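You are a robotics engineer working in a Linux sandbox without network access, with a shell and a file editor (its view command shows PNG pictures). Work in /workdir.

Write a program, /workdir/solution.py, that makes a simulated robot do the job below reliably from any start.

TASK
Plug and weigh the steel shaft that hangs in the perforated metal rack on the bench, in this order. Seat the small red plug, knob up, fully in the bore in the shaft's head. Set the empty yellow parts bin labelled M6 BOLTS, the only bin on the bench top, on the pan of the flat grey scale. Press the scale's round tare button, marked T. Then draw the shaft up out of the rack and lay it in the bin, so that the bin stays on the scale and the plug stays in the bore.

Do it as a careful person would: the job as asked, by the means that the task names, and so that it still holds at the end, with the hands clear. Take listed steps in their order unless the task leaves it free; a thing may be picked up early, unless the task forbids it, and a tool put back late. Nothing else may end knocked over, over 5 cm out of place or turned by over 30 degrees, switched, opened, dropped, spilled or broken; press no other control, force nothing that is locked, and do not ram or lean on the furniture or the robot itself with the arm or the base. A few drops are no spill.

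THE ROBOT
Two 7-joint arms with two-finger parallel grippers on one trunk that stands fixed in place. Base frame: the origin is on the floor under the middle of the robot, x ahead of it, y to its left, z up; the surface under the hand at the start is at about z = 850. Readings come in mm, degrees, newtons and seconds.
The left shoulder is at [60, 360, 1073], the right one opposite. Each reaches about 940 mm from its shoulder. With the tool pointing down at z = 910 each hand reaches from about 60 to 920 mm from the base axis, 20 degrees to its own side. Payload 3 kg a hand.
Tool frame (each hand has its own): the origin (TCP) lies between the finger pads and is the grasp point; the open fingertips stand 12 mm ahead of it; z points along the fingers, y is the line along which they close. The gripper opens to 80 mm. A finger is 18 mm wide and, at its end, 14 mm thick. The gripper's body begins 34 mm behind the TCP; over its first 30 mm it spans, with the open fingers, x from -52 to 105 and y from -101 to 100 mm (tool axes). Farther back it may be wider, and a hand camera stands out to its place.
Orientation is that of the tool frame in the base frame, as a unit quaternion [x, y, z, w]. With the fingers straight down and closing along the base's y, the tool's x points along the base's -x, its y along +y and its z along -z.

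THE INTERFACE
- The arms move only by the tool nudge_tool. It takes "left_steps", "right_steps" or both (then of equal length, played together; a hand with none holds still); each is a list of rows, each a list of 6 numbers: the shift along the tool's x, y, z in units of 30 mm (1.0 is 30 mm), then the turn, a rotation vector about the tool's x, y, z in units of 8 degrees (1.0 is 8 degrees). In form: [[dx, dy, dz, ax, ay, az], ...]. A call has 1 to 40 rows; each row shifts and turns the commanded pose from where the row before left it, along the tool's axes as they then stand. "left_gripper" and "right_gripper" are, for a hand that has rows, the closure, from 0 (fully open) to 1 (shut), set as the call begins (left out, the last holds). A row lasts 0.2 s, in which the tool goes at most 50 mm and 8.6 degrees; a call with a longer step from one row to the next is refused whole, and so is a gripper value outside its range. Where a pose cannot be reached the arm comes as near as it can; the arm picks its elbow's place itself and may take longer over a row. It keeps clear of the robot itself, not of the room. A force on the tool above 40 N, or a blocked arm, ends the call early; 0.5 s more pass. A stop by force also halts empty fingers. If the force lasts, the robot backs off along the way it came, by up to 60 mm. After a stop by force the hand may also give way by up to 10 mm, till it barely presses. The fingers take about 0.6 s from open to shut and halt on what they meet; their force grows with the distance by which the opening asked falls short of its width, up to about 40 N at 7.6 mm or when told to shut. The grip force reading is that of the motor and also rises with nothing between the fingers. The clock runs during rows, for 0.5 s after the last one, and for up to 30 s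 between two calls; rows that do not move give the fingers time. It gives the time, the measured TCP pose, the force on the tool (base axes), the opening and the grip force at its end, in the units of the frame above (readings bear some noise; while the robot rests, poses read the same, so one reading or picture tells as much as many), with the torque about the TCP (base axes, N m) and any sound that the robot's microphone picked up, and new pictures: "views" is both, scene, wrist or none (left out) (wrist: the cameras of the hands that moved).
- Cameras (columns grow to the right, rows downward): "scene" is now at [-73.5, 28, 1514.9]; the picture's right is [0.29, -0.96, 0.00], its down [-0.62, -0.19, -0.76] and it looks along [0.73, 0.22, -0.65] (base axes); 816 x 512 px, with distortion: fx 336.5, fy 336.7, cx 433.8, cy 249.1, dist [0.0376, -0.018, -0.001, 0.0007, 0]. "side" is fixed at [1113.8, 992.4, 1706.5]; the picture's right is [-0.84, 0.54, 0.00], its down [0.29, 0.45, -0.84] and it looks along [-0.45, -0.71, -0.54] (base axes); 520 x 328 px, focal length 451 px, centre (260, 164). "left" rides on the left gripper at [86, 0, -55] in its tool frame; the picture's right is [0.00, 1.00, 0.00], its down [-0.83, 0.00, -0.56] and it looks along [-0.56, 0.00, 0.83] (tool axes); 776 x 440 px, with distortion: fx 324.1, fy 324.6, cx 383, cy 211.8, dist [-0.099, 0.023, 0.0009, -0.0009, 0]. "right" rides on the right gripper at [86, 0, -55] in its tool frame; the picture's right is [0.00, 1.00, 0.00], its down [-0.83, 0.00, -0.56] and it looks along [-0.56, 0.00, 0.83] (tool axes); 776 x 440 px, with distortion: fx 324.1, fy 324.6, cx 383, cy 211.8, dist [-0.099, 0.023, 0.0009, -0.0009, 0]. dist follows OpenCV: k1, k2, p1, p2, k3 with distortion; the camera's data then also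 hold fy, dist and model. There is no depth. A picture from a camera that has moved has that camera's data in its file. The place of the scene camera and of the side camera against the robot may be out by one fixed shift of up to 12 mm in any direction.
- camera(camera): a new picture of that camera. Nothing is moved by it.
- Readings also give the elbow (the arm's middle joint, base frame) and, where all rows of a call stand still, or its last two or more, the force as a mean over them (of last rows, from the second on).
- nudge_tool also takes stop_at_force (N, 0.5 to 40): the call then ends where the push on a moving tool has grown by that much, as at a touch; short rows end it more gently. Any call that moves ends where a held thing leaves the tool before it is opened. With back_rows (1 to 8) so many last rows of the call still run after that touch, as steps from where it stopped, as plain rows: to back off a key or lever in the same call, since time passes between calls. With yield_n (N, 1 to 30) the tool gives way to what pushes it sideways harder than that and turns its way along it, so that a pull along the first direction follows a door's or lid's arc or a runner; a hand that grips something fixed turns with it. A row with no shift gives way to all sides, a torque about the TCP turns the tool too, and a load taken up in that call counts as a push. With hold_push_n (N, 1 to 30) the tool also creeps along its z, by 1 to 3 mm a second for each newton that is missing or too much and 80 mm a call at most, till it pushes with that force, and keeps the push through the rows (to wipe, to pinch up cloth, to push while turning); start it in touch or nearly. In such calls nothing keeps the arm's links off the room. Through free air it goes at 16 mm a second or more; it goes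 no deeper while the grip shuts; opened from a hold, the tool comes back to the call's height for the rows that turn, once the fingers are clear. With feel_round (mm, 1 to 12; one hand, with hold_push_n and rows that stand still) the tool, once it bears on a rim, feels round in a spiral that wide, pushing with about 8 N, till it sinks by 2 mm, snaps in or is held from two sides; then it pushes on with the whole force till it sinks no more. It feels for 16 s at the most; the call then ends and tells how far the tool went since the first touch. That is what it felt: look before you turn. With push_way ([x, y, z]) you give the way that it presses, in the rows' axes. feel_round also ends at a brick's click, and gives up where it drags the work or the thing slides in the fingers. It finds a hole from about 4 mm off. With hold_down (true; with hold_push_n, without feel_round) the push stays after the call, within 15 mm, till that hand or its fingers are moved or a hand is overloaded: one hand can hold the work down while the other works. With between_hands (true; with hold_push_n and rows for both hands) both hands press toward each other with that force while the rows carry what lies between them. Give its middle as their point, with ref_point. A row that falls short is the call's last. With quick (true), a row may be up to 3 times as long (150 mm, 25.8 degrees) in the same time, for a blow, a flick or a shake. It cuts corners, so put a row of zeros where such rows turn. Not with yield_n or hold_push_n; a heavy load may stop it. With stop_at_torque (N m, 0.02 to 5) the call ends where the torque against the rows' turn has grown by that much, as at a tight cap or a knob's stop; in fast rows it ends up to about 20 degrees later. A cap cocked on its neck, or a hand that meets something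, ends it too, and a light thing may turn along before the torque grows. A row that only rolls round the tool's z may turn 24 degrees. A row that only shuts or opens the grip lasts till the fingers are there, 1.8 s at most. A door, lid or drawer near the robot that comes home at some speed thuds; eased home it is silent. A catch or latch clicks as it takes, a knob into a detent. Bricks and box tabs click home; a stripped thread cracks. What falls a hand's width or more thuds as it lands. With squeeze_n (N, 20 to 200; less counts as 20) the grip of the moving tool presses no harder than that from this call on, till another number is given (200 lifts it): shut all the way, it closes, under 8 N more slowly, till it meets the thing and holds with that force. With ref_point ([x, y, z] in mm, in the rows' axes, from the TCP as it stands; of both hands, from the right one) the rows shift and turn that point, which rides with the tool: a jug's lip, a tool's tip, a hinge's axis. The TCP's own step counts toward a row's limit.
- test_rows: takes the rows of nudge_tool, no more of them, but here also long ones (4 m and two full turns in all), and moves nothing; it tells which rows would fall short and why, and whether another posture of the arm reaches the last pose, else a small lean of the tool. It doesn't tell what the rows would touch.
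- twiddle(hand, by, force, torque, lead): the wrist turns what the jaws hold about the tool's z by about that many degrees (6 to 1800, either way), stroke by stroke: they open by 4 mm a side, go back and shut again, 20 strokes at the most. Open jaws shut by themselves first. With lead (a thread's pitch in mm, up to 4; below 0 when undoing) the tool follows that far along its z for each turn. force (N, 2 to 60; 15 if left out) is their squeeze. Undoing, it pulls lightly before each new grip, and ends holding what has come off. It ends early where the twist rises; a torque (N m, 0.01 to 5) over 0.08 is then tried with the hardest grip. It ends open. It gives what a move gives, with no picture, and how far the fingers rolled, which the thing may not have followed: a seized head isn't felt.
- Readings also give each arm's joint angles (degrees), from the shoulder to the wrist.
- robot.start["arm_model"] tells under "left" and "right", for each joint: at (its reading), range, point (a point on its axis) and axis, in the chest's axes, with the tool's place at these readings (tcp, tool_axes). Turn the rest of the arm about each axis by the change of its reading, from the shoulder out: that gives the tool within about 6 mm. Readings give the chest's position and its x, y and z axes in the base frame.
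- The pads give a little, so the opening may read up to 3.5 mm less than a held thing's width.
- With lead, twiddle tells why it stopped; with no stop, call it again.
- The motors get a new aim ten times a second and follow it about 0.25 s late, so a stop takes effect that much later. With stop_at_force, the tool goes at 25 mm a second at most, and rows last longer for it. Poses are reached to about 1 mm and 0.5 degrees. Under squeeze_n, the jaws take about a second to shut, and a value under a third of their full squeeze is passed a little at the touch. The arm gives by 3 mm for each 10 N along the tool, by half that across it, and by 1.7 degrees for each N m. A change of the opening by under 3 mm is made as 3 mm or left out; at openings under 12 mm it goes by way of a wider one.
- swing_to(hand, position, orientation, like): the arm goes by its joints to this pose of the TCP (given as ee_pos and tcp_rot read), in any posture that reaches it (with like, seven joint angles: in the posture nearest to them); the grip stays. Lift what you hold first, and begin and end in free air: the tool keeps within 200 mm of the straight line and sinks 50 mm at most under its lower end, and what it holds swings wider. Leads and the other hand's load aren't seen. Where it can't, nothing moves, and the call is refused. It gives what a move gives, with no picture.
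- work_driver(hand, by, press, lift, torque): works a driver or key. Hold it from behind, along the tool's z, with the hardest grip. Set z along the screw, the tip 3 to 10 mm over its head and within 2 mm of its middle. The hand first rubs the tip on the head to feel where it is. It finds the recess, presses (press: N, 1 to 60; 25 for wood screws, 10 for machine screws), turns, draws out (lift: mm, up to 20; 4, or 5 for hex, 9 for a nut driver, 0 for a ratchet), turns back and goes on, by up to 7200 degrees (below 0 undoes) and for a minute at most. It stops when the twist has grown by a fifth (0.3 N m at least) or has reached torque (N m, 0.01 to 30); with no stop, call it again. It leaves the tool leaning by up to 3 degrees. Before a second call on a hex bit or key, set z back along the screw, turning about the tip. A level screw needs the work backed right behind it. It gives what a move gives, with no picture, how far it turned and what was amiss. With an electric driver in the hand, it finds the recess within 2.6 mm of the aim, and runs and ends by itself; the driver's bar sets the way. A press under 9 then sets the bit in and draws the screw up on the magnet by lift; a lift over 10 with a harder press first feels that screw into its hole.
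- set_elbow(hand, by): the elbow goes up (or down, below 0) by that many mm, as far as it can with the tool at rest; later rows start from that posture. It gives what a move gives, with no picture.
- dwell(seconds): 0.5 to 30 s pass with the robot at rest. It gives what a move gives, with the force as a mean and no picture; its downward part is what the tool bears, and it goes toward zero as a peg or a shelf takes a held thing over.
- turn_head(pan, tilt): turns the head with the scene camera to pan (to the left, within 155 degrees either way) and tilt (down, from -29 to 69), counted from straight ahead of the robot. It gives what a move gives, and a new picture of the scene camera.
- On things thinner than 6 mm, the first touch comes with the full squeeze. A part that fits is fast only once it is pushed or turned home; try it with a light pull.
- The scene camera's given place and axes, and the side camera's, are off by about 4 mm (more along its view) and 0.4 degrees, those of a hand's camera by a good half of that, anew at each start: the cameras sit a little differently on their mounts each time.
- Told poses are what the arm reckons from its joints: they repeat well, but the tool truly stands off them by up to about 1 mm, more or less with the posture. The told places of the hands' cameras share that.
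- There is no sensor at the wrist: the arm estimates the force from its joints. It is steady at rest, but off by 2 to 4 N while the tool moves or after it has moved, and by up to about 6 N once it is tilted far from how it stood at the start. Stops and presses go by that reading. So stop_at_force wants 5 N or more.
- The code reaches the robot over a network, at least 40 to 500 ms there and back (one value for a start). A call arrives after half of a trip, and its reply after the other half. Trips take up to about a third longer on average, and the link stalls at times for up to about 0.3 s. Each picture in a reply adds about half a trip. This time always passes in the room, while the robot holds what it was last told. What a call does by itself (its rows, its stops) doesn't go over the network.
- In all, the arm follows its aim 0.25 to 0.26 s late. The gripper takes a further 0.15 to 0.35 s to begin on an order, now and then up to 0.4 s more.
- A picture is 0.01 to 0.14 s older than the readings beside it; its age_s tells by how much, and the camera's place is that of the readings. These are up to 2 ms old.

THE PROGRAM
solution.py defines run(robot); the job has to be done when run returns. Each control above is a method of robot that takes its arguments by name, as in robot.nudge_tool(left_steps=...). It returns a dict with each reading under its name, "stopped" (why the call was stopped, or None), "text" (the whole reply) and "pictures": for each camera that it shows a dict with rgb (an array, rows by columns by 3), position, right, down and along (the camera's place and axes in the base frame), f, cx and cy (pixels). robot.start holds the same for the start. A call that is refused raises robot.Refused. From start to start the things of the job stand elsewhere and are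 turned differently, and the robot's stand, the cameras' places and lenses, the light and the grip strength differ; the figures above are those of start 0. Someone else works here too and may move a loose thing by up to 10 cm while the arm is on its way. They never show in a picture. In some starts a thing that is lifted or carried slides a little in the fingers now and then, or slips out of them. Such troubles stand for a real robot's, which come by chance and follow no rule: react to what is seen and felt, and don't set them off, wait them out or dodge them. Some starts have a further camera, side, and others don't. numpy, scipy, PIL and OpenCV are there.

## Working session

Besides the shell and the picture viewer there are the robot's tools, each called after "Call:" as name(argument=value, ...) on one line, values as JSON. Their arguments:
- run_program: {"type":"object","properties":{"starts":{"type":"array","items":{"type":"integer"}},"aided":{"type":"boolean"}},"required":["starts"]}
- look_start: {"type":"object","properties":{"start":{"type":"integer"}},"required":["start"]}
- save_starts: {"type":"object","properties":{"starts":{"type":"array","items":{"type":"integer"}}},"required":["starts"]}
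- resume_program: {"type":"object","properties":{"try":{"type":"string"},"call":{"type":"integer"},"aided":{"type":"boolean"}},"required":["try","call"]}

Start 0 reads:
clock: 0.0
left_ee_pos: [469.3, 316.4, 1260.3]
left_tcp_rot: [0.001, 1.0, 0.0, 0.001]
left_force: [0.0, 0.0, 0.0]
left_moment: [0.0, 0.0, 0.0]
left_finger_gap: 79.9
left_grasp_force: 0.0
left_joint angles: [2.1, -25.7, 3.1, 117.0, 1.3, 88.6, 4.7]
left_elbow: [-3.1, 358.1, 1393.0]
right_ee_pos: [656.9, -210.8, 1236.1]
right_tcp_rot: [0.0, 1.0, 0.0, 0.0]
right_force: [0.0, 0.0, 0.0]
right_moment: [0.0, 0.0, 0.0]
right_finger_gap: 79.9
right_grasp_force: 0.0
right_joint angles: [9.4, 11.1, 5.3, 79.9, -1.0, 89.0, 14.7]
right_elbow: [197.9, -328.9, 1366.9]
chest position: [0.0, -0.1, 1073.0]
chest axes: [[1.0, -0.0002, 0.0], [0.0002, 1.0, 0.0], [0.0, 0.0, 1.0]]
head pan, tilt: [17.2, 40.5]
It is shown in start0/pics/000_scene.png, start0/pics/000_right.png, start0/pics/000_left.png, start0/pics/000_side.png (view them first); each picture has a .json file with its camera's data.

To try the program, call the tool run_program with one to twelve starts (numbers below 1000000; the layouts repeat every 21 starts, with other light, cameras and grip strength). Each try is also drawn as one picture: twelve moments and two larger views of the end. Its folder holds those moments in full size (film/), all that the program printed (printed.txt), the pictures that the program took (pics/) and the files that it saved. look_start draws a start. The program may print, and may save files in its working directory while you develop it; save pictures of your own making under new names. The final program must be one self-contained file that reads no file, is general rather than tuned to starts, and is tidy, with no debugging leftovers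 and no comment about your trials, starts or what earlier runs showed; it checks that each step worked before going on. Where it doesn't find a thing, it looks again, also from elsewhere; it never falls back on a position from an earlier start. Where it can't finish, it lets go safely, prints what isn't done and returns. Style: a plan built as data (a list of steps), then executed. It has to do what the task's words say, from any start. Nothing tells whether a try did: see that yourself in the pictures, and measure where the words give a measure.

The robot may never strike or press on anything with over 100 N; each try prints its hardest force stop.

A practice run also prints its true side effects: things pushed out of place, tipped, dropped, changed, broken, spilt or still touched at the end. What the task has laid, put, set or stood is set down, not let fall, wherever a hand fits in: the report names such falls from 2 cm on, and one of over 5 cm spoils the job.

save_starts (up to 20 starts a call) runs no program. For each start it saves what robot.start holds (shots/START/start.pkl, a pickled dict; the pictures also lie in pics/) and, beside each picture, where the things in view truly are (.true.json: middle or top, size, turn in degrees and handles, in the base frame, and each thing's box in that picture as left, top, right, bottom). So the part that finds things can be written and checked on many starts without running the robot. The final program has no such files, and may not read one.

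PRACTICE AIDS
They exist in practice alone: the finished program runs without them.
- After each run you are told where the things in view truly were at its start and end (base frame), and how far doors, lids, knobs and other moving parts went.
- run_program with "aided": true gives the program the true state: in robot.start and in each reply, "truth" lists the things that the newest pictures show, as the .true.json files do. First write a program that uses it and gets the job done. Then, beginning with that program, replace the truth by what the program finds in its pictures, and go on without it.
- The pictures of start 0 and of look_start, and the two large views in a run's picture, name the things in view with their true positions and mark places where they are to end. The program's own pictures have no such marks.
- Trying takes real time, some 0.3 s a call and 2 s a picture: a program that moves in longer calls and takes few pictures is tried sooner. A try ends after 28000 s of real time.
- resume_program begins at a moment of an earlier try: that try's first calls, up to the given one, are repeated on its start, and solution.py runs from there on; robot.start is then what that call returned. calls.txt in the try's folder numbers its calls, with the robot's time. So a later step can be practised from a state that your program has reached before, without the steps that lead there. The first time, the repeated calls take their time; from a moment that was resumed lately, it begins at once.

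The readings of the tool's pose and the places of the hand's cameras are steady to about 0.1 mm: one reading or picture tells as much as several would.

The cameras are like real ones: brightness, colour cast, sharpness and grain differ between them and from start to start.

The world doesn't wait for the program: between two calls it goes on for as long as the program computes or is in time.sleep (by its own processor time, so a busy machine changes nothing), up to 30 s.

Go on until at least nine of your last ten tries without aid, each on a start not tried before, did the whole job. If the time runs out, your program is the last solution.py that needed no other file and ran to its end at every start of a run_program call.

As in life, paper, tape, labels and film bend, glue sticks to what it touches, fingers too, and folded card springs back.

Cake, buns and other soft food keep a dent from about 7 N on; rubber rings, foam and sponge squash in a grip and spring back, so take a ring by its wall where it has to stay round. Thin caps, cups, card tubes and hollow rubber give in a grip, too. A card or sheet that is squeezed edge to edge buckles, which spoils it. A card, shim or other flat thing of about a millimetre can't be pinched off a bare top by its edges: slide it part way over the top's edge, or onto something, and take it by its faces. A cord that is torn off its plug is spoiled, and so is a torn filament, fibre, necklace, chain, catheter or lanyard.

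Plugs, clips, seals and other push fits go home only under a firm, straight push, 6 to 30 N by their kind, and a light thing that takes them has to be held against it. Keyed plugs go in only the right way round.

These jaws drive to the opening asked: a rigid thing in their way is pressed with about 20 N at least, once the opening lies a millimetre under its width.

```bash
cd /workdir; ls -laR . | head -60; nproc; free -g; python3 -V; pip list 2>/dev/null | head -50
```

```text
.:
total 16
drwxr-xr-x  4 agent agent 4096 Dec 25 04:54 .
drwxr-xr-x 22 root  root  4096 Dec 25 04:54 ..
drwxr-xr-x  2 agent agent 4096 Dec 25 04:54 pics
drwxr-xr-x  3 agent agent 4096 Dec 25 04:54 start0

./pics:
total 8
drwxr-xr-x 2 agent agent 4096 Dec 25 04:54 .
drwxr-xr-x 4 agent agent 4096 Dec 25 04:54 ..

./start0:
total 12
drwxr-xr-x 3 agent agent 4096 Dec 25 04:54 .
drwxr-xr-x 4 agent agent 4096 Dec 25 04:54 ..
drwxr-xr-x 2 agent agent 4096 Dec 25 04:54 pics

./start0/pics:
total 1732
drwxr-xr-x 2 agent agent   4096 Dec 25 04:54 .
drwxr-xr-x 3 agent agent   4096 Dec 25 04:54 ..
-rw-r--r-- 1 agent agent    270 Jan  1  1970 000_left.json
-rw-r--r-- 1 agent agent 453966 Jan  1  1970 000_left.png
-rw-r--r-- 1 agent agent    271 Jan  1  1970 000_right.json
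-rw-r--r-- 1 agent agent 427703 Jan  1  1970 000_right.png
-rw-r--r-- 1 agent agent    269 Jan  1  1970 000_scene.json
-rw-r--r-- 1 agent agent 576426 Jan  1  1970 000_scene.png
-rw-r--r-- 1 agent agent    195 Jan  1  1970 000_side.json
-rw-r--r-- 1 agent agent 284224 Jan  1  1970 000_side.png
2
               total        used        free      shared  buff/cache   available
Mem:               3           0           3           0           0           3
Swap:              0           0           0
Python 3.13.15
```

View /workdir/start0/pics/000_scene.png

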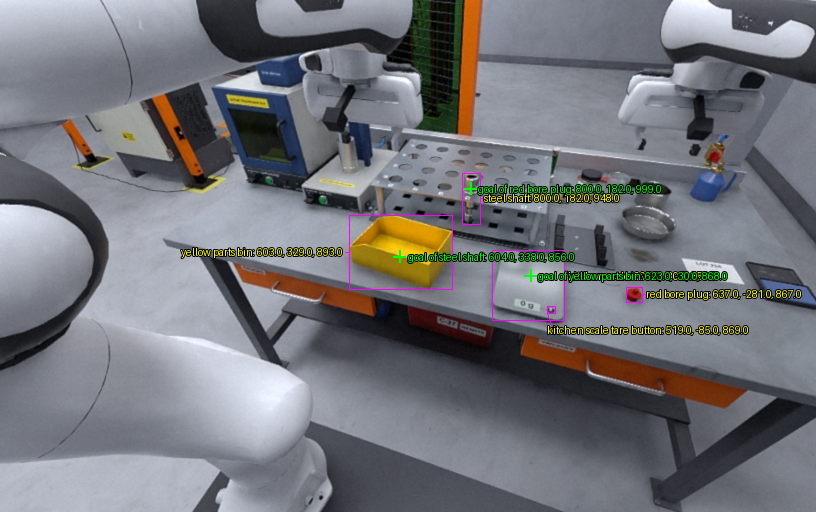

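View /workdir/start0/pics/000_right.png

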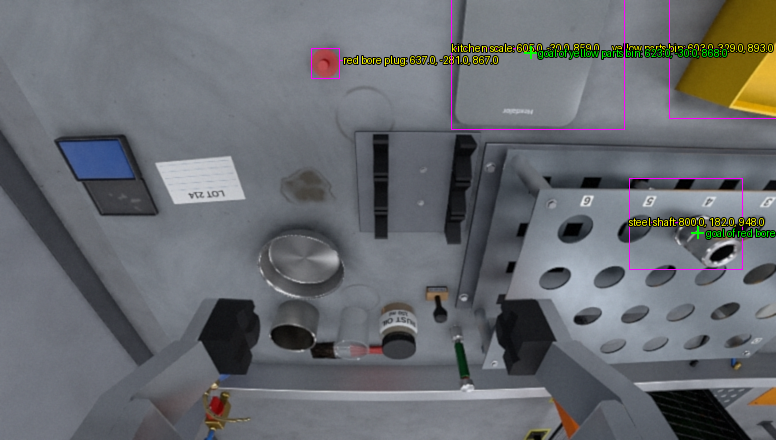

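View /workdir/start0/pics/000_left.png

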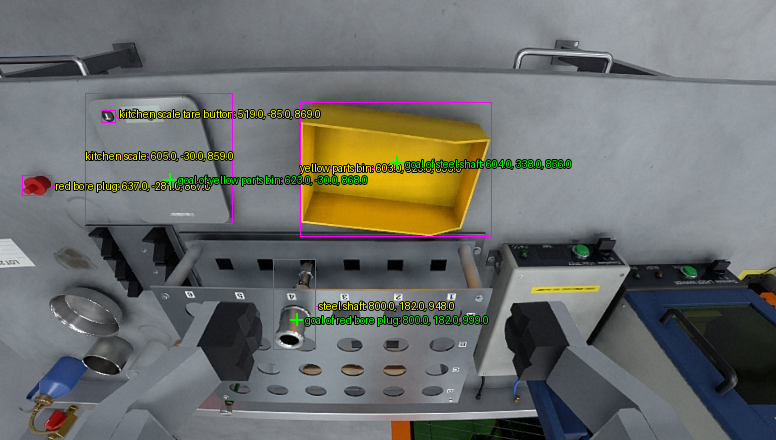

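View /workdir/start0/pics/000_side.png

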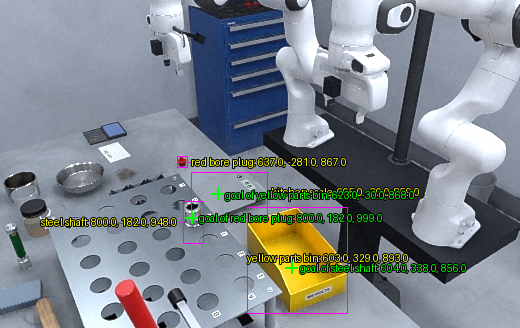

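Call:
save_starts(starts=[0,1,2,3,4,5,6,7,8,9,10,11,12,13,14,15,16,17,18,19])

```text
shots/0: start.pkl, pics/000_scene.true.json, pics/000_right.true.json, pics/000_left.true.json, pics/000_side.true.json
shots/1: start.pkl, pics/000_scene.true.json, pics/000_right.true.json, pics/000_left.true.json, pics/000_side.true.json
shots/2: start.pkl, pics/000_scene.true.json, pics/000_right.true.json, pics/000_left.true.json, pics/000_side.true.json
shots/3: start.pkl, pics/000_scene.true.json, pics/000_right.true.json, pics/000_left.true.json, pics/000_side.true.json
shots/4: start.pkl, pics/000_scene.true.json, pics/000_right.true.json, pics/000_left.true.json, pics/000_side.true.json
shots/5: start.pkl, pics/000_scene.true.json, pics/000_right.true.json, pics/000_left.true.json, pics/000_side.true.json
shots/6: start.pkl, pics/000_scene.true.json, pics/000_right.true.json, pics/000_left.true.json, pics/000_side.true.json
shots/7: start.pkl, pics/000_scene.true.json, pics/000_right.true.json, pics/000_left.true.json, pics/000_side.true.json
shots/8: start.pkl, pics/000_scene.true.json, pics/000_right.true.json, pics/000_left.true.json, pics/000_side.true.json
shots/9: start.pkl, pics/000_scene.true.json, pics/000_right.true.json, pics/000_left.true.json, pics/000_side.true.json
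shots/10: start.pkl, pics/000_scene.true.json, pics/000_right.true.json, pics/000_left.true.json, pics/000_side.true.json
shots/11: start.pkl, pics/000_scene.true.json, pics/000_right.true.json, pics/000_left.true.json, pics/000_side.true.json
shots/12: start.pkl, pics/000_scene.true.json, pics/000_right.true.json, pics/000_left.true.json, pics/000_side.true.json
shots/13: start.pkl, pics/000_scene.true.json, pics/000_right.true.json, pics/000_left.true.json, pics/000_side.true.json
shots/14: start.pkl, pics/000_scene.true.json, pics/000_right.true.json, pics/000_left.true.json, pics/000_side.true.json
shots/15: start.pkl, pics/000_scene.true.json, pics/000_right.true.json, pics/000_left.true.json, pics/000_side.true.json
shots/16: start.pkl, pics/000_scene.true.json, pics/000_right.true.json, pics/000_left.true.json, pics/000_side.true.json
shots/17: start.pkl, pics/000_scene.true.json, pics/000_right.true.json, pics/000_left.true.json, pics/000_side.true.json
shots/18: start.pkl, pics/000_scene.true.json, pics/000_right.true.json, pics/000_left.true.json, pics/000_side.true.json
shots/19: start.pkl, pics/000_scene.true.json, pics/000_right.true.json, pics/000_left.true.json, pics/000_side.true.json
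```

```bash
cd /workdir; cat start0/pics/*.json; python3 -c "
import numpy, scipy, cv2, PIL; print(numpy.__version__, scipy.__version__, cv2.__version__, PIL.__version__)"; ls -R shots | head -40
```

```text
{"position": [383.5, 316.8, 1315.0], "right": [0.0029, 1.0, 0.0007], "down": [0.8275, -0.0029, 0.5615], "along": [0.5615, -0.001, -0.8275], "f": 324.1, "cx": 383.0, "cy": 211.8, "fy": 324.6, "dist": [-0.099, 0.023, 0.0009, -0.0009, 0], "model": "radial", "age_s": 0.037}{"position": [571.2, -210.6, 1290.4], "right": [0.001, 1.0, 0.0005], "down": [0.8278, -0.0011, 0.5611], "along": [0.5611, -0.0001, -0.8278], "f": 324.1, "cx": 383.0, "cy": 211.8, "fy": 324.6, "dist": [-0.099, 0.023, 0.0009, -0.0009, 0], "model": "radial", "age_s": 0.037}{"position": [-73.5, 28.0, 1514.9], "right": [0.2949, -0.9555, 0.0], "down": [-0.621, -0.1916, -0.76], "along": [0.7262, 0.2241, -0.6499], "f": 336.5, "cx": 433.8, "cy": 249.1, "fy": 336.7, "dist": [0.0376, -0.018, -0.001, 0.0007, 0], "model": "radial", "age_s": 0.045}{"position": [1113.8, 992.4, 1706.5], "right": [-0.8416, 0.54, 0.0], "down": [0.2915, 0.4544, -0.8418], "along": [-0.4546, -0.7085, -0.5399], "f": 450.6, "cx": 260.0, "cy": 164.0, "age_s": 0.051}2.3.5 1.16.1 4.12.0 12.3.0
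shots:
0
1
10
11
12
13
14
15
16
17
18
19
2
3
4
5
6
7
8
9

shots/0:
pics
start.pkl

shots/0/pics:
000_left.json
000_left.png
000_left.true.json
000_right.json
000_right.png
000_right.true.json
000_scene.json
000_scene.png
000_scene.true.json
000_side.json
000_side.png
000_side.true.json
```

Call:
save_starts(starts=[20,21,22,23,24,25,26,27,28,29,30,31,32,33,34,35,36,37,38,39])

```text
shots/20: start.pkl, pics/000_scene.true.json, pics/000_right.true.json, pics/000_left.true.json, pics/000_side.true.json
shots/21: start.pkl, pics/000_scene.true.json, pics/000_right.true.json, pics/000_left.true.json, pics/000_side.true.json
shots/22: start.pkl, pics/000_scene.true.json, pics/000_right.true.json, pics/000_left.true.json, pics/000_side.true.json
shots/23: start.pkl, pics/000_scene.true.json, pics/000_right.true.json, pics/000_left.true.json, pics/000_side.true.json
shots/24: start.pkl, pics/000_scene.true.json, pics/000_right.true.json, pics/000_left.true.json, pics/000_side.true.json
shots/25: start.pkl, pics/000_scene.true.json, pics/000_right.true.json, pics/000_left.true.json, pics/000_side.true.json
shots/26: start.pkl, pics/000_scene.true.json, pics/000_right.true.json, pics/000_left.true.json, pics/000_side.true.json
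shots/27: start.pkl, pics/000_scene.true.json, pics/000_right.true.json, pics/000_left.true.json, pics/000_side.true.json
shots/28: start.pkl, pics/000_scene.true.json, pics/000_right.true.json, pics/000_left.true.json, pics/000_side.true.json
shots/29: start.pkl, pics/000_scene.true.json, pics/000_right.true.json, pics/000_left.true.json, pics/000_side.true.json
shots/30: start.pkl, pics/000_scene.true.json, pics/000_right.true.json, pics/000_left.true.json, pics/000_side.true.json
shots/31: start.pkl, pics/000_scene.true.json, pics/000_right.true.json, pics/000_left.true.json, pics/000_side.true.json
shots/32: start.pkl, pics/000_scene.true.json, pics/000_right.true.json, pics/000_left.true.json, pics/000_side.true.json
shots/33: start.pkl, pics/000_scene.true.json, pics/000_right.true.json, pics/000_left.true.json, pics/000_side.true.json
shots/34: start.pkl, pics/000_scene.true.json, pics/000_right.true.json, pics/000_left.true.json, pics/000_side.true.json
shots/35: start.pkl, pics/000_scene.true.json, pics/000_right.true.json, pics/000_left.true.json, pics/000_side.true.json
shots/36: start.pkl, pics/000_scene.true.json, pics/000_right.true.json, pics/000_left.true.json, pics/000_side.true.json
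shots/37: start.pkl, pics/000_scene.true.json, pics/000_right.true.json, pics/000_left.true.json, pics/000_side.true.json
shots/38: start.pkl, pics/000_scene.true.json, pics/000_right.true.json, pics/000_left.true.json, pics/000_side.true.json
shots/39: start.pkl, pics/000_scene.true.json, pics/000_right.true.json, pics/000_left.true.json, pics/000_side.true.json
```

```bash
cd /workdir; cat shots/0/pics/000_scene.true.json; echo; python3 -c "
import pickle
s=pickle.load(open('shots/0/start.pkl','rb'))
for k,v in s.items():
    if k=='pictures':
        for c,p in v.items():
            print(c,{a:(b if a!='rgb' else b.shape) for a,b in p.items()})
    else: print(k,':',v)
"
```

```text
{"time_s": 0.0, "things": [{"name": "red bore plug", "centre": [637.0, -281.0, 867.0], "size": [34.0, 34.0, 34.0], "yaw": -26.0, "tilt": 0, "foot_top_z": [850.0, 884.0], "box": [626, 287, 642, 302]}, {"name": "shaft bore at A4", "top": [800.0, 182.0, 999.0], "size": [28.0, 28.0], "yaw": -90.0}, {"name": "yellow parts bin", "centre": [603.0, 329.0, 893.0], "size": [150.0, 243.0, 87.0], "yaw": 172.0, "tilt": 0, "foot_top_z": [850.0, 937.0], "box": [349, 215, 452, 289]}, {"name": "kitchen scale pan", "top": [623.0, -30.0, 868.0], "size": [146.0, 140.0], "yaw": -90.0}, {"name": "kitchen scale tare button", "centre": [519.0, -85.0, 869.0], "handles": [[519.0, -85.0, 871.0]], "moves": "slides", "axis": [0.0, 0.0, -1.0], "now": -0.0, "shut_open": [0.0, 2.0], "box": [547, 306, 555, 313]}, {"name": "steel shaft", "centre": [800.0, 182.0, 948.0], "size": [47.0, 47.0, 180.0], "yaw": -16.0, "tilt": 0, "foot_top_z": [858.0, 1038.0], "box": [462, 173, 480, 224]}, {"name": "kitchen scale", "centre": [605.0, -30.0, 859.0], "size": [170.0, 220.0, 18.0], "yaw": -90.0, "tilt": 0, "foot_top_z": [850.0, 868.0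], "box": [492, 250, 564, 320]}]}
stopped : None
text : clock: 0.0
left_ee_pos: [469.3, 316.4, 1260.3]
left_tcp_rot: [0.001, 1.0, 0.0, 0.001]
left_force: [0.0, 0.0, 0.0]
left_moment: [0.0, 0.0, 0.0]
left_finger_gap: 79.9
left_grasp_force: 0.0
left_joint angles: [2.1, -25.7, 3.1, 117.0, 1.3, 88.6, 4.7]
left_elbow: [-3.1, 358.1, 1393.0]
right_ee_pos: [656.9, -210.8, 1236.1]
right_tcp_rot: [0.0, 1.0, 0.0, 0.0]
right_force: [0.0, 0.0, 0.0]
right_moment: [0.0, 0.0, 0.0]
right_finger_gap: 79.9
right_grasp_force: 0.0
right_joint angles: [9.4, 11.1, 5.3, 79.9, -1.0, 89.0, 14.7]
right_elbow: [197.9, -328.9, 1366.9]
chest position: [0.0, -0.1, 1073.0]
chest axes: [[1.0, -0.0002, 0.0], [0.0002, 1.0, 0.0], [0.0, 0.0, 1.0]]
head pan, tilt: [17.2, 40.5]
clock : 0.0
left_ee_pos : [469.3, 316.4, 1260.3]
left_tcp_rot : [0.001, 1.0, 0.0, 0.001]
left_force : [0.0, 0.0, 0.0]
left_moment : [0.0, 0.0, 0.0]
left_finger_gap : 79.9
left_grasp_force : 0.0
left_joint angles : [2.1, -25.7, 3.1, 117.0, 1.3, 88.6, 4.7]
left_elbow : [-3.1, 358.1, 1393.0]
right_ee_pos : [656.9, -210.8, 1236.1]
right_tcp_rot : [0.0, 1.0, 0.0, 0.0]
right_force : [0.0, 0.0, 0.0]
right_moment : [0.0, 0.0, 0.0]
right_finger_gap : 79.9
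right_grasp_force : 0.0
right_joint angles : [9.4, 11.1, 5.3, 79.9, -1.0, 89.0, 14.7]
right_elbow : [197.9, -328.9, 1366.9]
chest position : [0.0, -0.1, 1073.0]
chest axes : [[1.0, -0.0002, 0.0], [0.0002, 1.0, 0.0], [0.0, 0.0, 1.0]]
head pan, tilt : [17.2, 40.5]
scene {'position': array([ -73.5,   28. , 1514.9]), 'right': array([ 0.2949, -0.9555,  0.    ]), 'down': array([-0.621 , -0.1916, -0.76  ]), 'along': array([ 0.7262,  0.2241, -0.6499]), 'f': 336.5, 'cx': 433.8, 'cy': 249.1, 'fy': 336.7, 'dist': array([ 0.0376, -0.018 , -0.001 ,  0.0007,  0.    ]), 'model': 'radial', 'age_s': 0.045, 'rgb': (512, 816, 3)}
right {'position': array([ 571.2, -210.6, 1290.4]), 'right': array([1.e-03, 1.e+00, 5.e-04]), 'down': array([ 0.8278, -0.0011,  0.5611]), 'along': array([ 5.611e-01, -1.000e-04, -8.278e-01]), 'f': 324.1, 'cx': 383.0, 'cy': 211.8, 'fy': 324.6, 'dist': array([-0.099 ,  0.023 ,  0.0009, -0.0009,  0.    ]), 'model': 'radial', 'age_s': 0.037, 'rgb': (440, 776, 3)}
left {'position': array([ 383.5,  316.8, 1315. ]), 'right': array([2.9e-03, 1.0e+00, 7.0e-04]), 'down': array([ 0.8275, -0.0029,  0.5615]), 'along': array([ 0.5615, -0.001 , -0.8275]), 'f': 324.1, 'cx': 383.0, 'cy': 211.8, 'fy': 324.6, 'dist': array([-0.099 ,  0.023 ,  0.0009, -0.0009,  0.    ]), 'model': 'radial', 'age_s': 0.037, 'rgb': (440, 776, 3)}
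side {'position': array([1113.8,  992.4, 1706.5]), 'right': array([-0.8416,  0.54  ,  0.    ]), 'down': array([ 0.2915,  0.4544, -0.8418]), 'along': array([-0.4546, -0.7085, -0.5399]), 'f': 450.6, 'cx': 260.0, 'cy': 164.0, 'age_s': 0.051, 'rgb': (328, 520, 3)}
arm_model : {'left': {'at': [2.07, -25.7, 3.05, 116.99, 1.3, 88.63, 4.68], 'range': [[-164.0, 164.0], [-99.0, 99.0], [-164.0, 164.0], [6.0, 174.0], [-164.0, 164.0], [-33.0, 179.0], [-209.0, 119.0]], 'point': [[60.0, 360.0, 0.0], [60.0, 360.0, 0.0], [-77.0, 364.9, 284.7], [-2.9, 357.9, 320.5], [381.3, 323.8, 394.1], [381.3, 323.8, 394.1], [469.1, 316.5, 287.2]], 'axis': [[0.0, 0.0, -1.0], [0.0361, 0.9994, 0.0], [0.4334, -0.0156, -0.9011], [0.0839, 0.9962, 0.0231], [-0.9963, 0.0834, 0.023], [0.0835, 0.9965, 0.0004], [-0.0009, -0.0003, 1.0]], 'slides': [False, False, False, False, False, False, False], 'tcp': [469.2, 316.5, 187.2], 'tool_axes': [[-1.0, 0.0018, -0.0009], [0.0018, 1.0, 0.0003], [0.0009, 0.0003, -1.0]]}, 'right': {'at': [9.44, 11.13, 5.31, 79.88, -1.01, 89.0, 14.67], 'range': [[-164.0, 164.0], [-99.0, 99.0], [-164.0, 164.0], [6.0, 174.0], [-164.0, 164.0], [-33.0, 179.0], [-209.0, 119.0]], 'point': [[60.0, -360.0, 0.0], [60.0, -360.0, 0.0], [120.2, -350.0, 310.1], [198.4, -329.2, 294.2], [571.6, -233.1, 370.2], [571.6, -233.1, 370.2], [656.8, -210.8, 263.2]], 'axis': [[0.0, 0.0, 1.0], [-0.164, 0.9865, 0.0], [0.1905, 0.0317, 0.9812], [-0.2529, 0.9673, 0.0179], [0.9673, 0.2532, -0.0169], [-0.2532, 0.9674, 0.0003], [0.0004, 0.0005, -1.0]], 'slides': [False, False, False, False, False, False, False], 'tcp': [656.8, -210.7, 163.2], 'tool_axes': [[-1.0, 0.0001, -0.0004], [0.0001, 1.0, 0.0005], [0.0004, 0.0005, -1.0]]}}
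```

```bash
cd /workdir; cat > summ.py <<'E'
import pickle, json, glob,sys
for i in range(40):
    s=pickle.load(open(f'shots/{i}/start.pkl','rb'))
    T={}
    for f in glob.glob(f'shots/{i}/pics/*.true.json'):
        for t in json.load(open(f))['things']: T[t['name']]=t
    print(i,'L',s['left_ee_pos'],'R',s['right_ee_pos'],'head',s['head pan, tilt'], 'chest',s['chest position'], [k for k in ('scene','side','left','right') if k in s or k in s.get('pictures',{})])
    for n in sorted(T):
        t=T[n]
        print('    ',n,t.get('centre',t.get('top')),t.get('size'),t.get('yaw'),t.get('foot_top_z',''))
E
python3 summ.py | head -200
```

```text
0 L [469.3, 316.4, 1260.3] R [656.9, -210.8, 1236.1] head [17.2, 40.5] chest [0.0, -0.1, 1073.0] ['scene', 'side', 'left', 'right']
     kitchen scale [605.0, -30.0, 859.0] [170.0, 220.0, 18.0] -90.0 [850.0, 868.0]
     kitchen scale pan [623.0, -30.0, 868.0] [146.0, 140.0] -90.0 
     kitchen scale tare button [519.0, -85.0, 869.0] None None 
     red bore plug [637.0, -281.0, 867.0] [34.0, 34.0, 34.0] -26.0 [850.0, 884.0]
     shaft bore at A4 [800.0, 182.0, 999.0] [28.0, 28.0] -90.0 
     steel shaft [800.0, 182.0, 948.0] [47.0, 47.0, 180.0] -16.0 [858.0, 1038.0]
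     yellow parts bin [603.0, 329.0, 893.0] [150.0, 243.0, 87.0] 172.0 [850.0, 937.0]
1 L [485.2, -7.1, 1289.0] R [406.2, -459.2, 1287.2] head [-37.2, 46.7] chest [0.1, -0.1, 1072.8] ['scene', 'side', 'left', 'right']
     clamp wedge bolt [720.0, -10.0, 1138.0] None None 
     kitchen scale [355.0, -580.0, 859.0] [170.0, 220.0, 18.0] -90.0 [850.0, 868.0]
     kitchen scale pan [373.0, -580.0, 868.0] [146.0, 140.0] -90.0 
     kitchen scale tare button [269.0, -635.0, 869.0] None None 
     laser marker door [590.0, 359.0, 1061.0] None None 
     leak tester power switch [507.0, 177.0, 879.0] None None 
     leak tester start button [510.0, 128.0, 886.0] None None 
     red bore plug [459.0, -862.0, 867.0] [34.0, 34.0, 34.0] 50.0 [850.0, 884.0]
     red sealing clamp [791.0, 100.0, 1232.0] None None 
     shaft bore at A4 [550.0, -368.0, 999.0] [28.0, 28.0] -90.0 
     steel shaft [550.0, -368.0, 948.0] [47.0, 47.0, 180.0] -16.0 [858.0, 1038.0]
     yellow parts bin [350.0, -124.0, 893.0] [150.0, 243.0, 87.0] -71.0 [850.0, 937.0]
2 L [471.5, 348.7, 1312.6] R [580.7, -120.7, 1251.2] head [7.4, 50.4] chest [0.0, 0.0, 1072.9] ['scene', 'side', 'left', 'right']
     kitchen scale [455.0, 20.0, 859.0] [170.0, 220.0, 18.0] -90.0 [850.0, 868.0]
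     kitchen scale pan [473.0, 20.0, 868.0] [146.0, 140.0] -90.0 
     kitchen scale tare button [369.0, -35.0, 869.0] None None 
     red bore plug [495.0, -231.0, 867.0] [34.0, 34.0, 34.0] 2.0 [850.0, 884.0]
     shaft bore at A4 [650.0, 232.0, 999.0] [28.0, 28.0] -90.0 
     steel shaft [650.0, 232.0, 948.0] [47.0, 47.0, 180.0] -16.0 [858.0, 1038.0]
     yellow parts bin [455.0, 274.0, 893.0] [150.0, 243.0, 87.0] -3.0 [850.0, 937.0]
3 L [416.8, 345.5, 1299.0] R [558.9, -103.7, 1284.0] head [12.3, 32.0] chest [0.1, -0.1, 1073.0] ['scene', 'side', 'left', 'right']
     kitchen scale pan [523.0, 70.0, 868.0] [146.0, 140.0] -90.0 
     kitchen scale tare button [419.0, 15.0, 869.0] None None 
     red bore plug [509.0, -323.0, 867.0] [34.0, 34.0, 34.0] -33.0 [850.0, 884.0]
     shaft bore at A4 [700.0, 282.0, 999.0] [28.0, 28.0] -90.0 
     steel shaft [700.0, 282.0, 948.0] [47.0, 47.0, 180.0] -16.0 [858.0, 1038.0]
     yellow parts bin [522.0, 392.0, 893.0] [150.0, 243.0, 87.0] 25.0 [850.0, 937.0]
4 L [604.2, 269.3, 1213.3] R [514.1, -170.6, 1265.0] head [9.7, 29.9] chest [-0.2, 0.0, 1072.9] ['scene', 'side', 'left', 'right']
     kitchen scale pan [723.0, -30.0, 868.0] [146.0, 140.0] -90.0 
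     kitchen scale tare button [619.0, -85.0, 869.0] None None 
     red bore plug [766.0, -382.0, 867.0] [34.0, 34.0, 34.0] -24.0 [850.0, 884.0]
     shaft bore at A4 [900.0, 182.0, 999.0] [28.0, 28.0] -90.0 
     steel shaft [900.0, 182.0, 948.0] [47.0, 47.0, 180.0] -16.0 [858.0, 1038.0]
     yellow parts bin [663.0, 310.0, 893.0] [150.0, 243.0, 87.0] 5.0 [850.0, 937.0]
5 L [596.9, 213.4, 1277.8] R [521.8, -216.2, 1255.5] head [5.8, 50.4] chest [-0.1, -0.0, 1073.2] ['scene', 'side', 'left', 'right']
     clamp wedge bolt [770.0, 440.0, 1138.0] None None 
     kitchen scale [405.0, -130.0, 859.0] [170.0, 220.0, 18.0] -90.0 [850.0, 868.0]
     kitchen scale pan [423.0, -130.0, 868.0] [146.0, 140.0] -90.0 
     kitchen scale tare button [319.0, -185.0, 869.0] None None 
     red bore plug [418.0, -255.0, 867.0] [34.0, 34.0, 34.0] -40.0 [850.0, 884.0]
     red sealing clamp [841.0, 550.0, 1232.0] None None 
     shaft bore at A4 [600.0, 82.0, 999.0] [28.0, 28.0] -90.0 
     steel shaft [600.0, 82.0, 948.0] [47.0, 47.0, 180.0] -16.0 [858.0, 1038.0]
     yellow parts bin [418.0, 252.0, 893.0] [150.0, 243.0, 87.0] -150.0 [850.0, 937.0]
6 L [615.2, 317.4, 1288.5] R [472.6, -106.1, 1239.2] head [11.0, 31.1] chest [-0.1, 0.1, 1073.0] ['scene', 'side', 'left', 'right']
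     clamp wedge bolt [970.0, 540.0, 1138.0] None None 
     kitchen scale [605.0, -30.0, 859.0] [170.0, 220.0, 18.0] -90.0 [850.0, 868.0]
     kitchen scale pan [623.0, -30.0, 868.0] [146.0, 140.0] -90.0 
     kitchen scale tare button [519.0, -85.0, 869.0] None None 
     red bore plug [561.0, -355.0, 867.0] [34.0, 34.0, 34.0] -44.0 [850.0, 884.0]
     shaft bore at A4 [800.0, 182.0, 999.0] [28.0, 28.0] -90.0 
     steel shaft [800.0, 182.0, 948.0] [47.0, 47.0, 180.0] -16.0 [858.0, 1038.0]
     yellow parts bin [575.0, 433.0, 893.0] [150.0, 243.0, 87.0] 103.0 [850.0, 937.0]
7 L [489.6, 270.6, 1229.3] R [619.0, -261.1, 1213.2] head [10.2, 44.9] chest [0.0, -0.1, 1073.0] ['scene', 'side', 'left', 'right']
     kitchen scale [705.0, -30.0, 859.0] [170.0, 220.0, 18.0] -90.0 [850.0, 868.0]
     kitchen scale pan [723.0, -30.0, 868.0] [146.0, 140.0] -90.0 
     kitchen scale tare button [619.0, -85.0, 869.0] None None 
     red bore plug [768.0, -379.0, 867.0] [34.0, 34.0, 34.0] 122.0 [850.0, 884.0]
     shaft bore at A4 [900.0, 182.0, 999.0] [28.0, 28.0] -90.0 
     steel shaft [900.0, 182.0, 948.0] [47.0, 47.0, 180.0] -16.0 [858.0, 1038.0]
     yellow parts bin [716.0, 215.0, 893.0] [150.0, 243.0, 87.0] -19.0 [850.0, 937.0]
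8 L [562.6, 344.8, 1266.9] R [475.2, -99.0, 1249.0] head [-3.4, 48.8] chest [0.0, -0.1, 1072.9] ['scene', 'side', 'left', 'right']
     kitchen scale [605.0, 70.0, 859.0] [170.0, 220.0, 18.0] -90.0 [850.0, 868.0]
     kitchen scale pan [623.0, 70.0, 868.0] [146.0, 140.0] -90.0 
     kitchen scale tare button [519.0, 15.0, 869.0] None None 
     red bore plug [506.0, -214.0, 867.0] [34.0, 34.0, 34.0] -104.0 [850.0, 884.0]
     shaft bore at A4 [800.0, 282.0, 999.0] [28.0, 28.0] -90.0 
     steel shaft [800.0, 282.0, 948.0] [47.0, 47.0, 180.0] -16.0 [858.0, 1038.0]
     yellow parts bin [609.0, 309.0, 893.0] [150.0, 243.0, 87.0] -152.0 [850.0, 937.0]
9 L [476.5, 393.6, 1216.5] R [568.9, -54.1, 1250.0] head [8.8, 44.0] chest [-0.1, 0.2, 1072.9] ['scene', 'side', 'left', 'right']
     black jar lid [870.0, -130.0, 934.0] [65.0, 64.0, 15.0] -90.0 [926.0, 941.0]
     clamp wedge bolt [720.0, 590.0, 1138.0] None None 
     inspection stamp [805.0, -55.0, 887.0] [42.0, 28.0, 74.0] -90.0 [850.0, 924.0]
     kitchen scale [355.0, 20.0, 859.0] [170.0, 220.0, 18.0] -90.0 [850.0, 868.0]
     kitchen scale pan [373.0, 20.0, 868.0] [146.0, 140.0] -90.0 
     kitchen scale tare button [269.0, -35.0, 869.0] None None 
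     red bore plug [335.0, -274.0, 867.0] [34.0, 34.0, 34.0] 65.0 [850.0, 884.0]
     shaft bore at A4 [550.0, 232.0, 999.0] [28.0, 28.0] -90.0 
     steel shaft [550.0, 232.0, 948.0] [47.0, 47.0, 180.0] -16.0 [858.0, 1038.0]
     yellow parts bin [357.0, 329.0, 893.0] [150.0, 243.0, 87.0] -163.0 [850.0, 937.0]
10 L [499.5, 360.1, 1263.3] R [479.0, -75.7, 1279.7] head [14.6, 46.4] chest [0.1, 0.1, 1072.9] ['scene', 'side', 'left', 'right']
     kitchen scale [555.0, 20.0, 859.0] [170.0, 220.0, 18.0] -90.0 [850.0, 868.0]
     kitchen scale pan [573.0, 20.0, 868.0] [146.0, 140.0] -90.0 
     kitchen scale tare button [469.0, -35.0, 869.0] None None 
     red bore plug [445.0, -156.0, 867.0] [34.0, 34.0, 34.0] -141.0 [850.0, 884.0]
     shaft bore at A4 [750.0, 232.0, 999.0] [28.0, 28.0] -90.0 
     steel shaft [750.0, 232.0, 948.0] [47.0, 47.0, 180.0] -16.0 [858.0, 1038.0]
     yellow parts bin [572.0, 330.0, 893.0] [150.0, 243.0, 87.0] 180.0 [850.0, 937.0]
11 L [410.6, -10.1, 1318.8] R [329.7, -400.5, 1230.7] head [-9.2, 32.4] chest [-0.2, -0.1, 1073.2] ['scene', 'side', 'left', 'right']
     kitchen scale [555.0, -380.0, 859.0] [170.0, 220.0, 18.0] -90.0 [850.0, 868.0]
     kitchen scale pan [573.0, -380.0, 868.0] [146.0, 140.0] -90.0 
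     kitchen scale tare button [469.0, -435.0, 869.0] None None 
     red bore plug [641.0, -707.0, 867.0] [34.0, 34.0, 34.0] -22.0 [850.0, 884.0]
     shaft bore at A4 [750.0, -168.0, 999.0] [28.0, 28.0] -90.0 
     steel shaft [750.0, -168.0, 948.0] [47.0, 47.0, 180.0] -16.0 [858.0, 1038.0]
     yellow parts bin [575.0, 42.0, 893.0] [150.0, 243.0, 87.0] -169.0 [850.0, 937.0]
12 L [461.9, 435.5, 1246.4] R [520.2, -7.2, 1275.8] head [21.1, 45.3] chest [0.0, -0.0, 1072.9] ['scene', 'side', 'left', 'right']
     kitchen scale [555.0, 120.0, 859.0] [170.0, 220.0, 18.0] -90.0 [850.0, 868.0]
     kitchen scale pan [573.0, 120.0, 868.0] [146.0, 140.0] -90.0 
     kitchen scale tare button [469.0, 65.0, 869.0] None None 
     red bore plug [648.0, -243.0, 867.0] [34.0, 34.0, 34.0] 110.0 [850.0, 884.0]
     shaft bore at A4 [750.0, 332.0, 999.0] [28.0, 28.0] -90.0 
     steel shaft [750.0, 332.0, 948.0] [47.0, 47.0, 180.0] -16.0 [858.0, 1038.0]
     yellow parts bin [538.0, 532.0, 893.0] [150.0, 243.0, 87.0] -47.0 [850.0, 937.0]
13 L [559.3, 27.8, 1236.4] R [491.6, -484.2, 1249.1] head [-22.1, 39.1] chest [-0.1, 0.1, 1073.1] ['scene', 'side', 'left', 'right']
     kitchen scale [555.0, -280.0, 859.0] [170.0, 220.0, 18.0] -90.0 [850.0, 868.0]
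     kitchen scale pan [573.0, -280.0, 868.0] [146.0, 140.0] -90.0 
     kitchen scale tare button [469.0, -335.0, 869.0] None None 
     red bore plug [581.0, -452.0, 867.0] [34.0, 34.0, 34.0] 100.0 [850.0, 884.0]
     shaft bore at A4 [750.0, -68.0, 999.0] [28.0, 28.0] -90.0 
     steel shaft [750.0, -68.0, 948.0] [47.0, 47.0, 180.0] -16.0 [858.0, 1038.0]
     yellow parts bin [565.0, -41.0, 893.0] [150.0, 243.0, 87.0] 3.0 [850.0, 937.0]
14 L [590.2, 245.4, 1213.8] R [490.6, -170.0, 1264.8] head [-1.8, 33.9] chest [-0.0, -0.1, 1073.1] ['scene', 'side', 'left', 'right']
     clamp wedge bolt [920.0, 440.0, 1138.0] None None 
     kitchen scale [555.0, -130.0, 859.0] [170.0, 220.0, 18.0] -90.0 [850.0, 868.0]
     kitchen scale pan [573.0, -130.0, 868.0] [146.0, 140.0] -90.0 
     kitchen scale tare button [469.0, -185.0, 869.0] None None 
     red bore plug [575.0, -367.0, 867.0] [34.0, 34.0, 34.0] 157.0 [850.0, 884.0]
     shaft bore at A4 [750.0, 82.0, 999.0] [28.0, 28.0] -90.0 
     steel shaft [750.0, 82.0, 948.0] [47.0, 47.0, 180.0] -16.0 [858.0, 1038.0]
     yellow parts bin [523.0, 196.0, 893.0] [150.0, 243.0, 87.0] 55.0 [850.0, 937.0]
15 L [559.3, -15.3, 1248.0] R [345.1, -482.9, 1300.0] head [-27.9, 43.1] chest [-0.1, -0.0, 1073.0] ['scene', 'side', 'left', 'right']
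     clamp wedge bolt [720.0, -10.0, 1138.0] None None 
     kitchen scale [355.0, -580.0, 859.0] [170.0, 220.0, 18.0] -90.0 [850.0, 868.0]
     kitchen scale pan [373.0, -580.0, 868.0] [146.0, 140.0] -90.0 
     kitchen scale tare button [269.0, -635.0, 869.0] None None 
     laser marker door [590.0, 359.0, 1061.0] None None 
     leak tester power switch [507.0, 177.0, 879.0] None None 
     leak tester start button [510.0, 128.0, 886.0] None None 
     red bore plug [378.0, -870.0, 867.0] [34.0, 34.0, 34.0] -86.0 [850.0, 884.0]
     red sealing clamp [791.0, 100.0, 1232.0] None None 
     shaft bore at A4 [550.0, -368.0, 999.0] [28.0, 28.0] -90.0 
     steel shaft [550.0, -368.0, 948.0] [47.0, 47.0, 180.0] -16.0 [858.0, 1038.0]
     yellow parts bin [381.0, -145.0, 893.0] [150.0, 243.0, 87.0] -170.0 [850.0, 937.0]
16 L [483.7, -31.6, 1278.5] R [413.9, -405.9, 1216.1] head [-27.4, 45.3] chest [-0.0, 0.1, 1073.1] ['scene', 'side', 'left', 'right']
     kitchen scale [555.0, -380.0, 859.0] [170.0, 220.0, 18.0] -90.0 [850.0, 868.0]
     kitchen scale pan [573.0, -380.0, 868.0] [146.0, 140.0] -90.0 
     kitchen scale tare button [469.0, -435.0, 869.0] None None 
     red bore plug [523.0, -723.0, 867.0] [34.0, 34.0, 34.0] -149.0 [850.0, 884.0]
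     shaft bore at A4 [750.0, -168.0, 999.0] [28.0, 28.0] -90.0 
     steel shaft [750.0, -168.0, 948.0] [47.0, 47.0, 180.0] -16.0 [858.0, 1038.0]
     yellow parts bin [533.0, -90.0, 893.0] [150.0, 243.0, 87.0] 46.0 [850.0, 937.0]
17 L [587.5, 178.4, 1258.8] R [592.2, -316.0, 1220.8] head [-6.9, 56.3] chest [-0.1, 0.0, 1073.1] ['scene', 'side', 'left', 'right']
     black jar lid [870.0, -330.0, 934.0] [65.0, 64.0, 15.0] -90.0 [926.0, 941.0]
     clamp wedge bolt [720.0, 390.0, 1138.0] None None 
     inspection stamp [805.0, -255.0, 887.0] [42.0, 28.0, 74.0] -90.0 [850.0, 924.0]
     kitchen scale pan [373.0, -180.0, 868.0] [146.0, 140.0] -90.0 
     kitchen scale tare button [269.0, -235.0, 869.0] None None 
     red bore plug [373.0, -395.0, 867.0] [34.0, 34.0, 34.0] 55.0 [850.0, 884.0]
     red sealing clamp [791.0, 500.0, 1232.0] None None 
     rust oil jar [870.0, -330.0, 894.0] [76.0, 76.0, 88.0] -90.0 [850.0, 938.0]
     shaft bore at A4 [550.0, 32.0, 999.0] [28.0, 28.0] -90.0 
     steel parts dish [710.0, -500.0, 871.0] [150.0, 146.0, 42.0] -90.0 [850.0, 892.0]
     steel shaft [550.0, 32.0, 948.0] [47.0, 47.0, 180.0] -16.0 [858.0, 1038.0]
     yellow parts bin [349.0, 212.0, 893.0] [150.0, 243.0, 87.0] -170.0 [850.0, 937.0]
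18 L [475.6, 363.7, 1318.3] R [559.4, -21.6, 1241.7] head [6.2, 45.6] chest [-0.0, -0.1, 1073.1] ['scene', 'side', 'left', 'right']
     clamp wedge bolt [770.0, 640.0, 1138.0] None None 
     kitchen scale [405.0, 70.0, 859.0] [170.0, 220.0, 18.0] -90.0 [850.0, 868.0]
     kitchen scale pan [423.0, 70.0, 868.0] [146.0, 140.0] -90.0 
     kitchen scale tare button [319.0, 15.0, 869.0] None None 
     red bore plug [368.0, -259.0, 867.0] [34.0, 34.0, 34.0] 34.0 [850.0, 884.0]
     shaft bore at A4 [600.0, 282.0, 999.0] [28.0, 28.0] -90.0 
     steel shaft [600.0, 282.0, 948.0] [47.0, 47.0, 180.0] -16.0 [858.0, 1038.0]
     yellow parts bin [409.0, 344.0, 893.0] [150.0, 243.0, 87.0] 21.0 [850.0, 937.0]
19 L [525.3, 276.4, 1241.6] R [454.5, -169.6, 1296.6] head [4.5, 42.1] chest [-0.0, 0.0, 1072.9] ['scene', 'side', 'left', 'right']
     clamp wedge bolt [770.0, 440.0, 1138.0] None None 
     kitchen scale [405.0, -130.0, 859.0] [170.0, 220.0, 18.0] -90.0 [850.0, 868.0]
     kitchen scale pan [423.0, -130.0, 868.0] [146.0, 140.0] -90.0 
     kitchen scale tare button [319.0, -185.0, 869.0] None None 
     red bore plug [371.0, -447.0, 867.0] [34.0, 34.0, 34.0] 56.0 [850.0, 884.0]
     red sealing clamp [841.0, 550.0, 1232.0] None None 
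     shaft bore at A4 [600.0, 82.0, 999.0] [28.0, 28.0] -90.0 
     steel shaft [600.0, 82.0, 948.0] [47.0, 47.0, 180.0] -16.0 [858.0, 1038.0]
     yellow parts bin [415.0, 344.0, 893.0] [150.0, 243.0, 87.0] -23.0 [850.0, 937.0]
20 L [526.6, 226.3, 1313.4] R [584.2, -174.0, 1241.3] head [12.8, 43.4] chest [-0.0, -0.0, 1073.0] ['scene', 'side', 'left', 'right']
     kitchen scale [605.0, -130.0, 859.0] [170.0, 220.0, 18.0] -90.0 [850.0, 868.0]
     kitchen scale pan [623.0, -130.0, 868.0] [146.0, 140.0] -90.0 
     kitchen scale tare button [519.0, -185.0, 869.0] None None 
     red bore plug [565.0, -291.0, 867.0] [34.0, 34.0, 34.0] 41.0 [850.0, 884.0]
     shaft bore at A4 [800.0, 82.0, 999.0] [28.0, 28.0] -90.0 
     steel shaft [800.0, 82.0, 948.0] [47.0, 47.0, 180.0] -16.0 [858.0, 1038.0]
     yellow parts bin [605.0, 248.0, 893.0] [150.0, 243.0, 87.0] 79.0 [850.0, 937.0]
21 L [592.4, 288.2, 1229.5] R [469.9, -120.9, 1317.4] head [6.6, 39.8] chest [-0.1, 0.0, 1073.1] ['scene', 'side', 'left', 'right']
     kitchen scale pan [623.0, -30.0, 868.0] [146.0, 140.0] -90.0 
     kitchen scale tare button [519.0, -85.0, 869.0] None None 
     red bore plug [637.0, -281.0, 867.0] [34.0, 34.0, 34.0] -26.0 [850.0, 884.0]
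     shaft bore at A4 [800.0, 182.0, 999.0] [28.0, 28.0] -90.0 
     steel shaft [800.0, 182.0, 948.0] [47.0, 47.0, 180.0] -16.0 [858.0, 1038.0]
     yellow parts bin [603.0, 330.0, 893.0] [150.0, 243.0, 87.0] 172.0 [850.0, 937.0]
22 L [483.3, -43.5, 1283.2] R [385.4, -465.9, 1285.7] head [-23.9, 44.5] chest [-0.1, 0.1, 1072.9] ['scene', 'side', 'left', 'right']
     clamp wedge bolt [720.0, -10.0, 1138.0] None None Traceback (most recent call last):
  File "/workdir/summ.py", line 10, in <module>
    print('    ',n,t.get('centre',t.get('top')),t.get('size'),t.get('yaw'),t.get('foot_top_z',''))
    ~~~~~^^^^^^^^^^^^^^^^^^^^^^^^^^^^^^^^^^^^^^^^^^^^^^^^^^^^^^^^^^^^^^^^^^^^^^^^^^^^^^^^^^^^^^^^^
BrokenPipeError: [Errno 32] Broken pipe
```

```bash
cd /workdir; mkdir -p v; cat > mont.py <<'E'
import sys, cv2, numpy as np
def mont(files, out, cols, scale=1.0):
    ims=[cv2.imread(f) for f in files]
    h=max(i.shape[0] for i in ims); w=max(i.shape[1] for i in ims)
    rows=(len(ims)+cols-1)//cols
    M=np.zeros((rows*h,cols*w,3),np.uint8)
    for k,(i,f) in enumerate(zip(ims,files)):
        i=i.copy(); cv2.putText(i,f[-40:],(3,12),0,0.45,(0,255,0),1)
        M[k//cols*h:k//cols*h+i.shape[0],k%cols*w:k%cols*w+i.shape[1]]=i
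    if scale!=1: M=cv2.resize(M,None,fx=scale,fy=scale,interpolation=cv2.INTER_AREA if scale<1 else cv2.INTER_CUBIC)
    cv2.imwrite(out,M)
if __name__=='__main__':
    mont(sys.argv[4:],sys.argv[1],int(sys.argv[2]),float(sys.argv[3]))
E
python3 mont.py v/a.png 2 1 shots/{1,2,3,4,5,6}/pics/000_scene.png
python3 mont.py v/b.png 2 1 shots/{1,2,3,4,5,6}/pics/000_left.png
```

```text
(no output)
```

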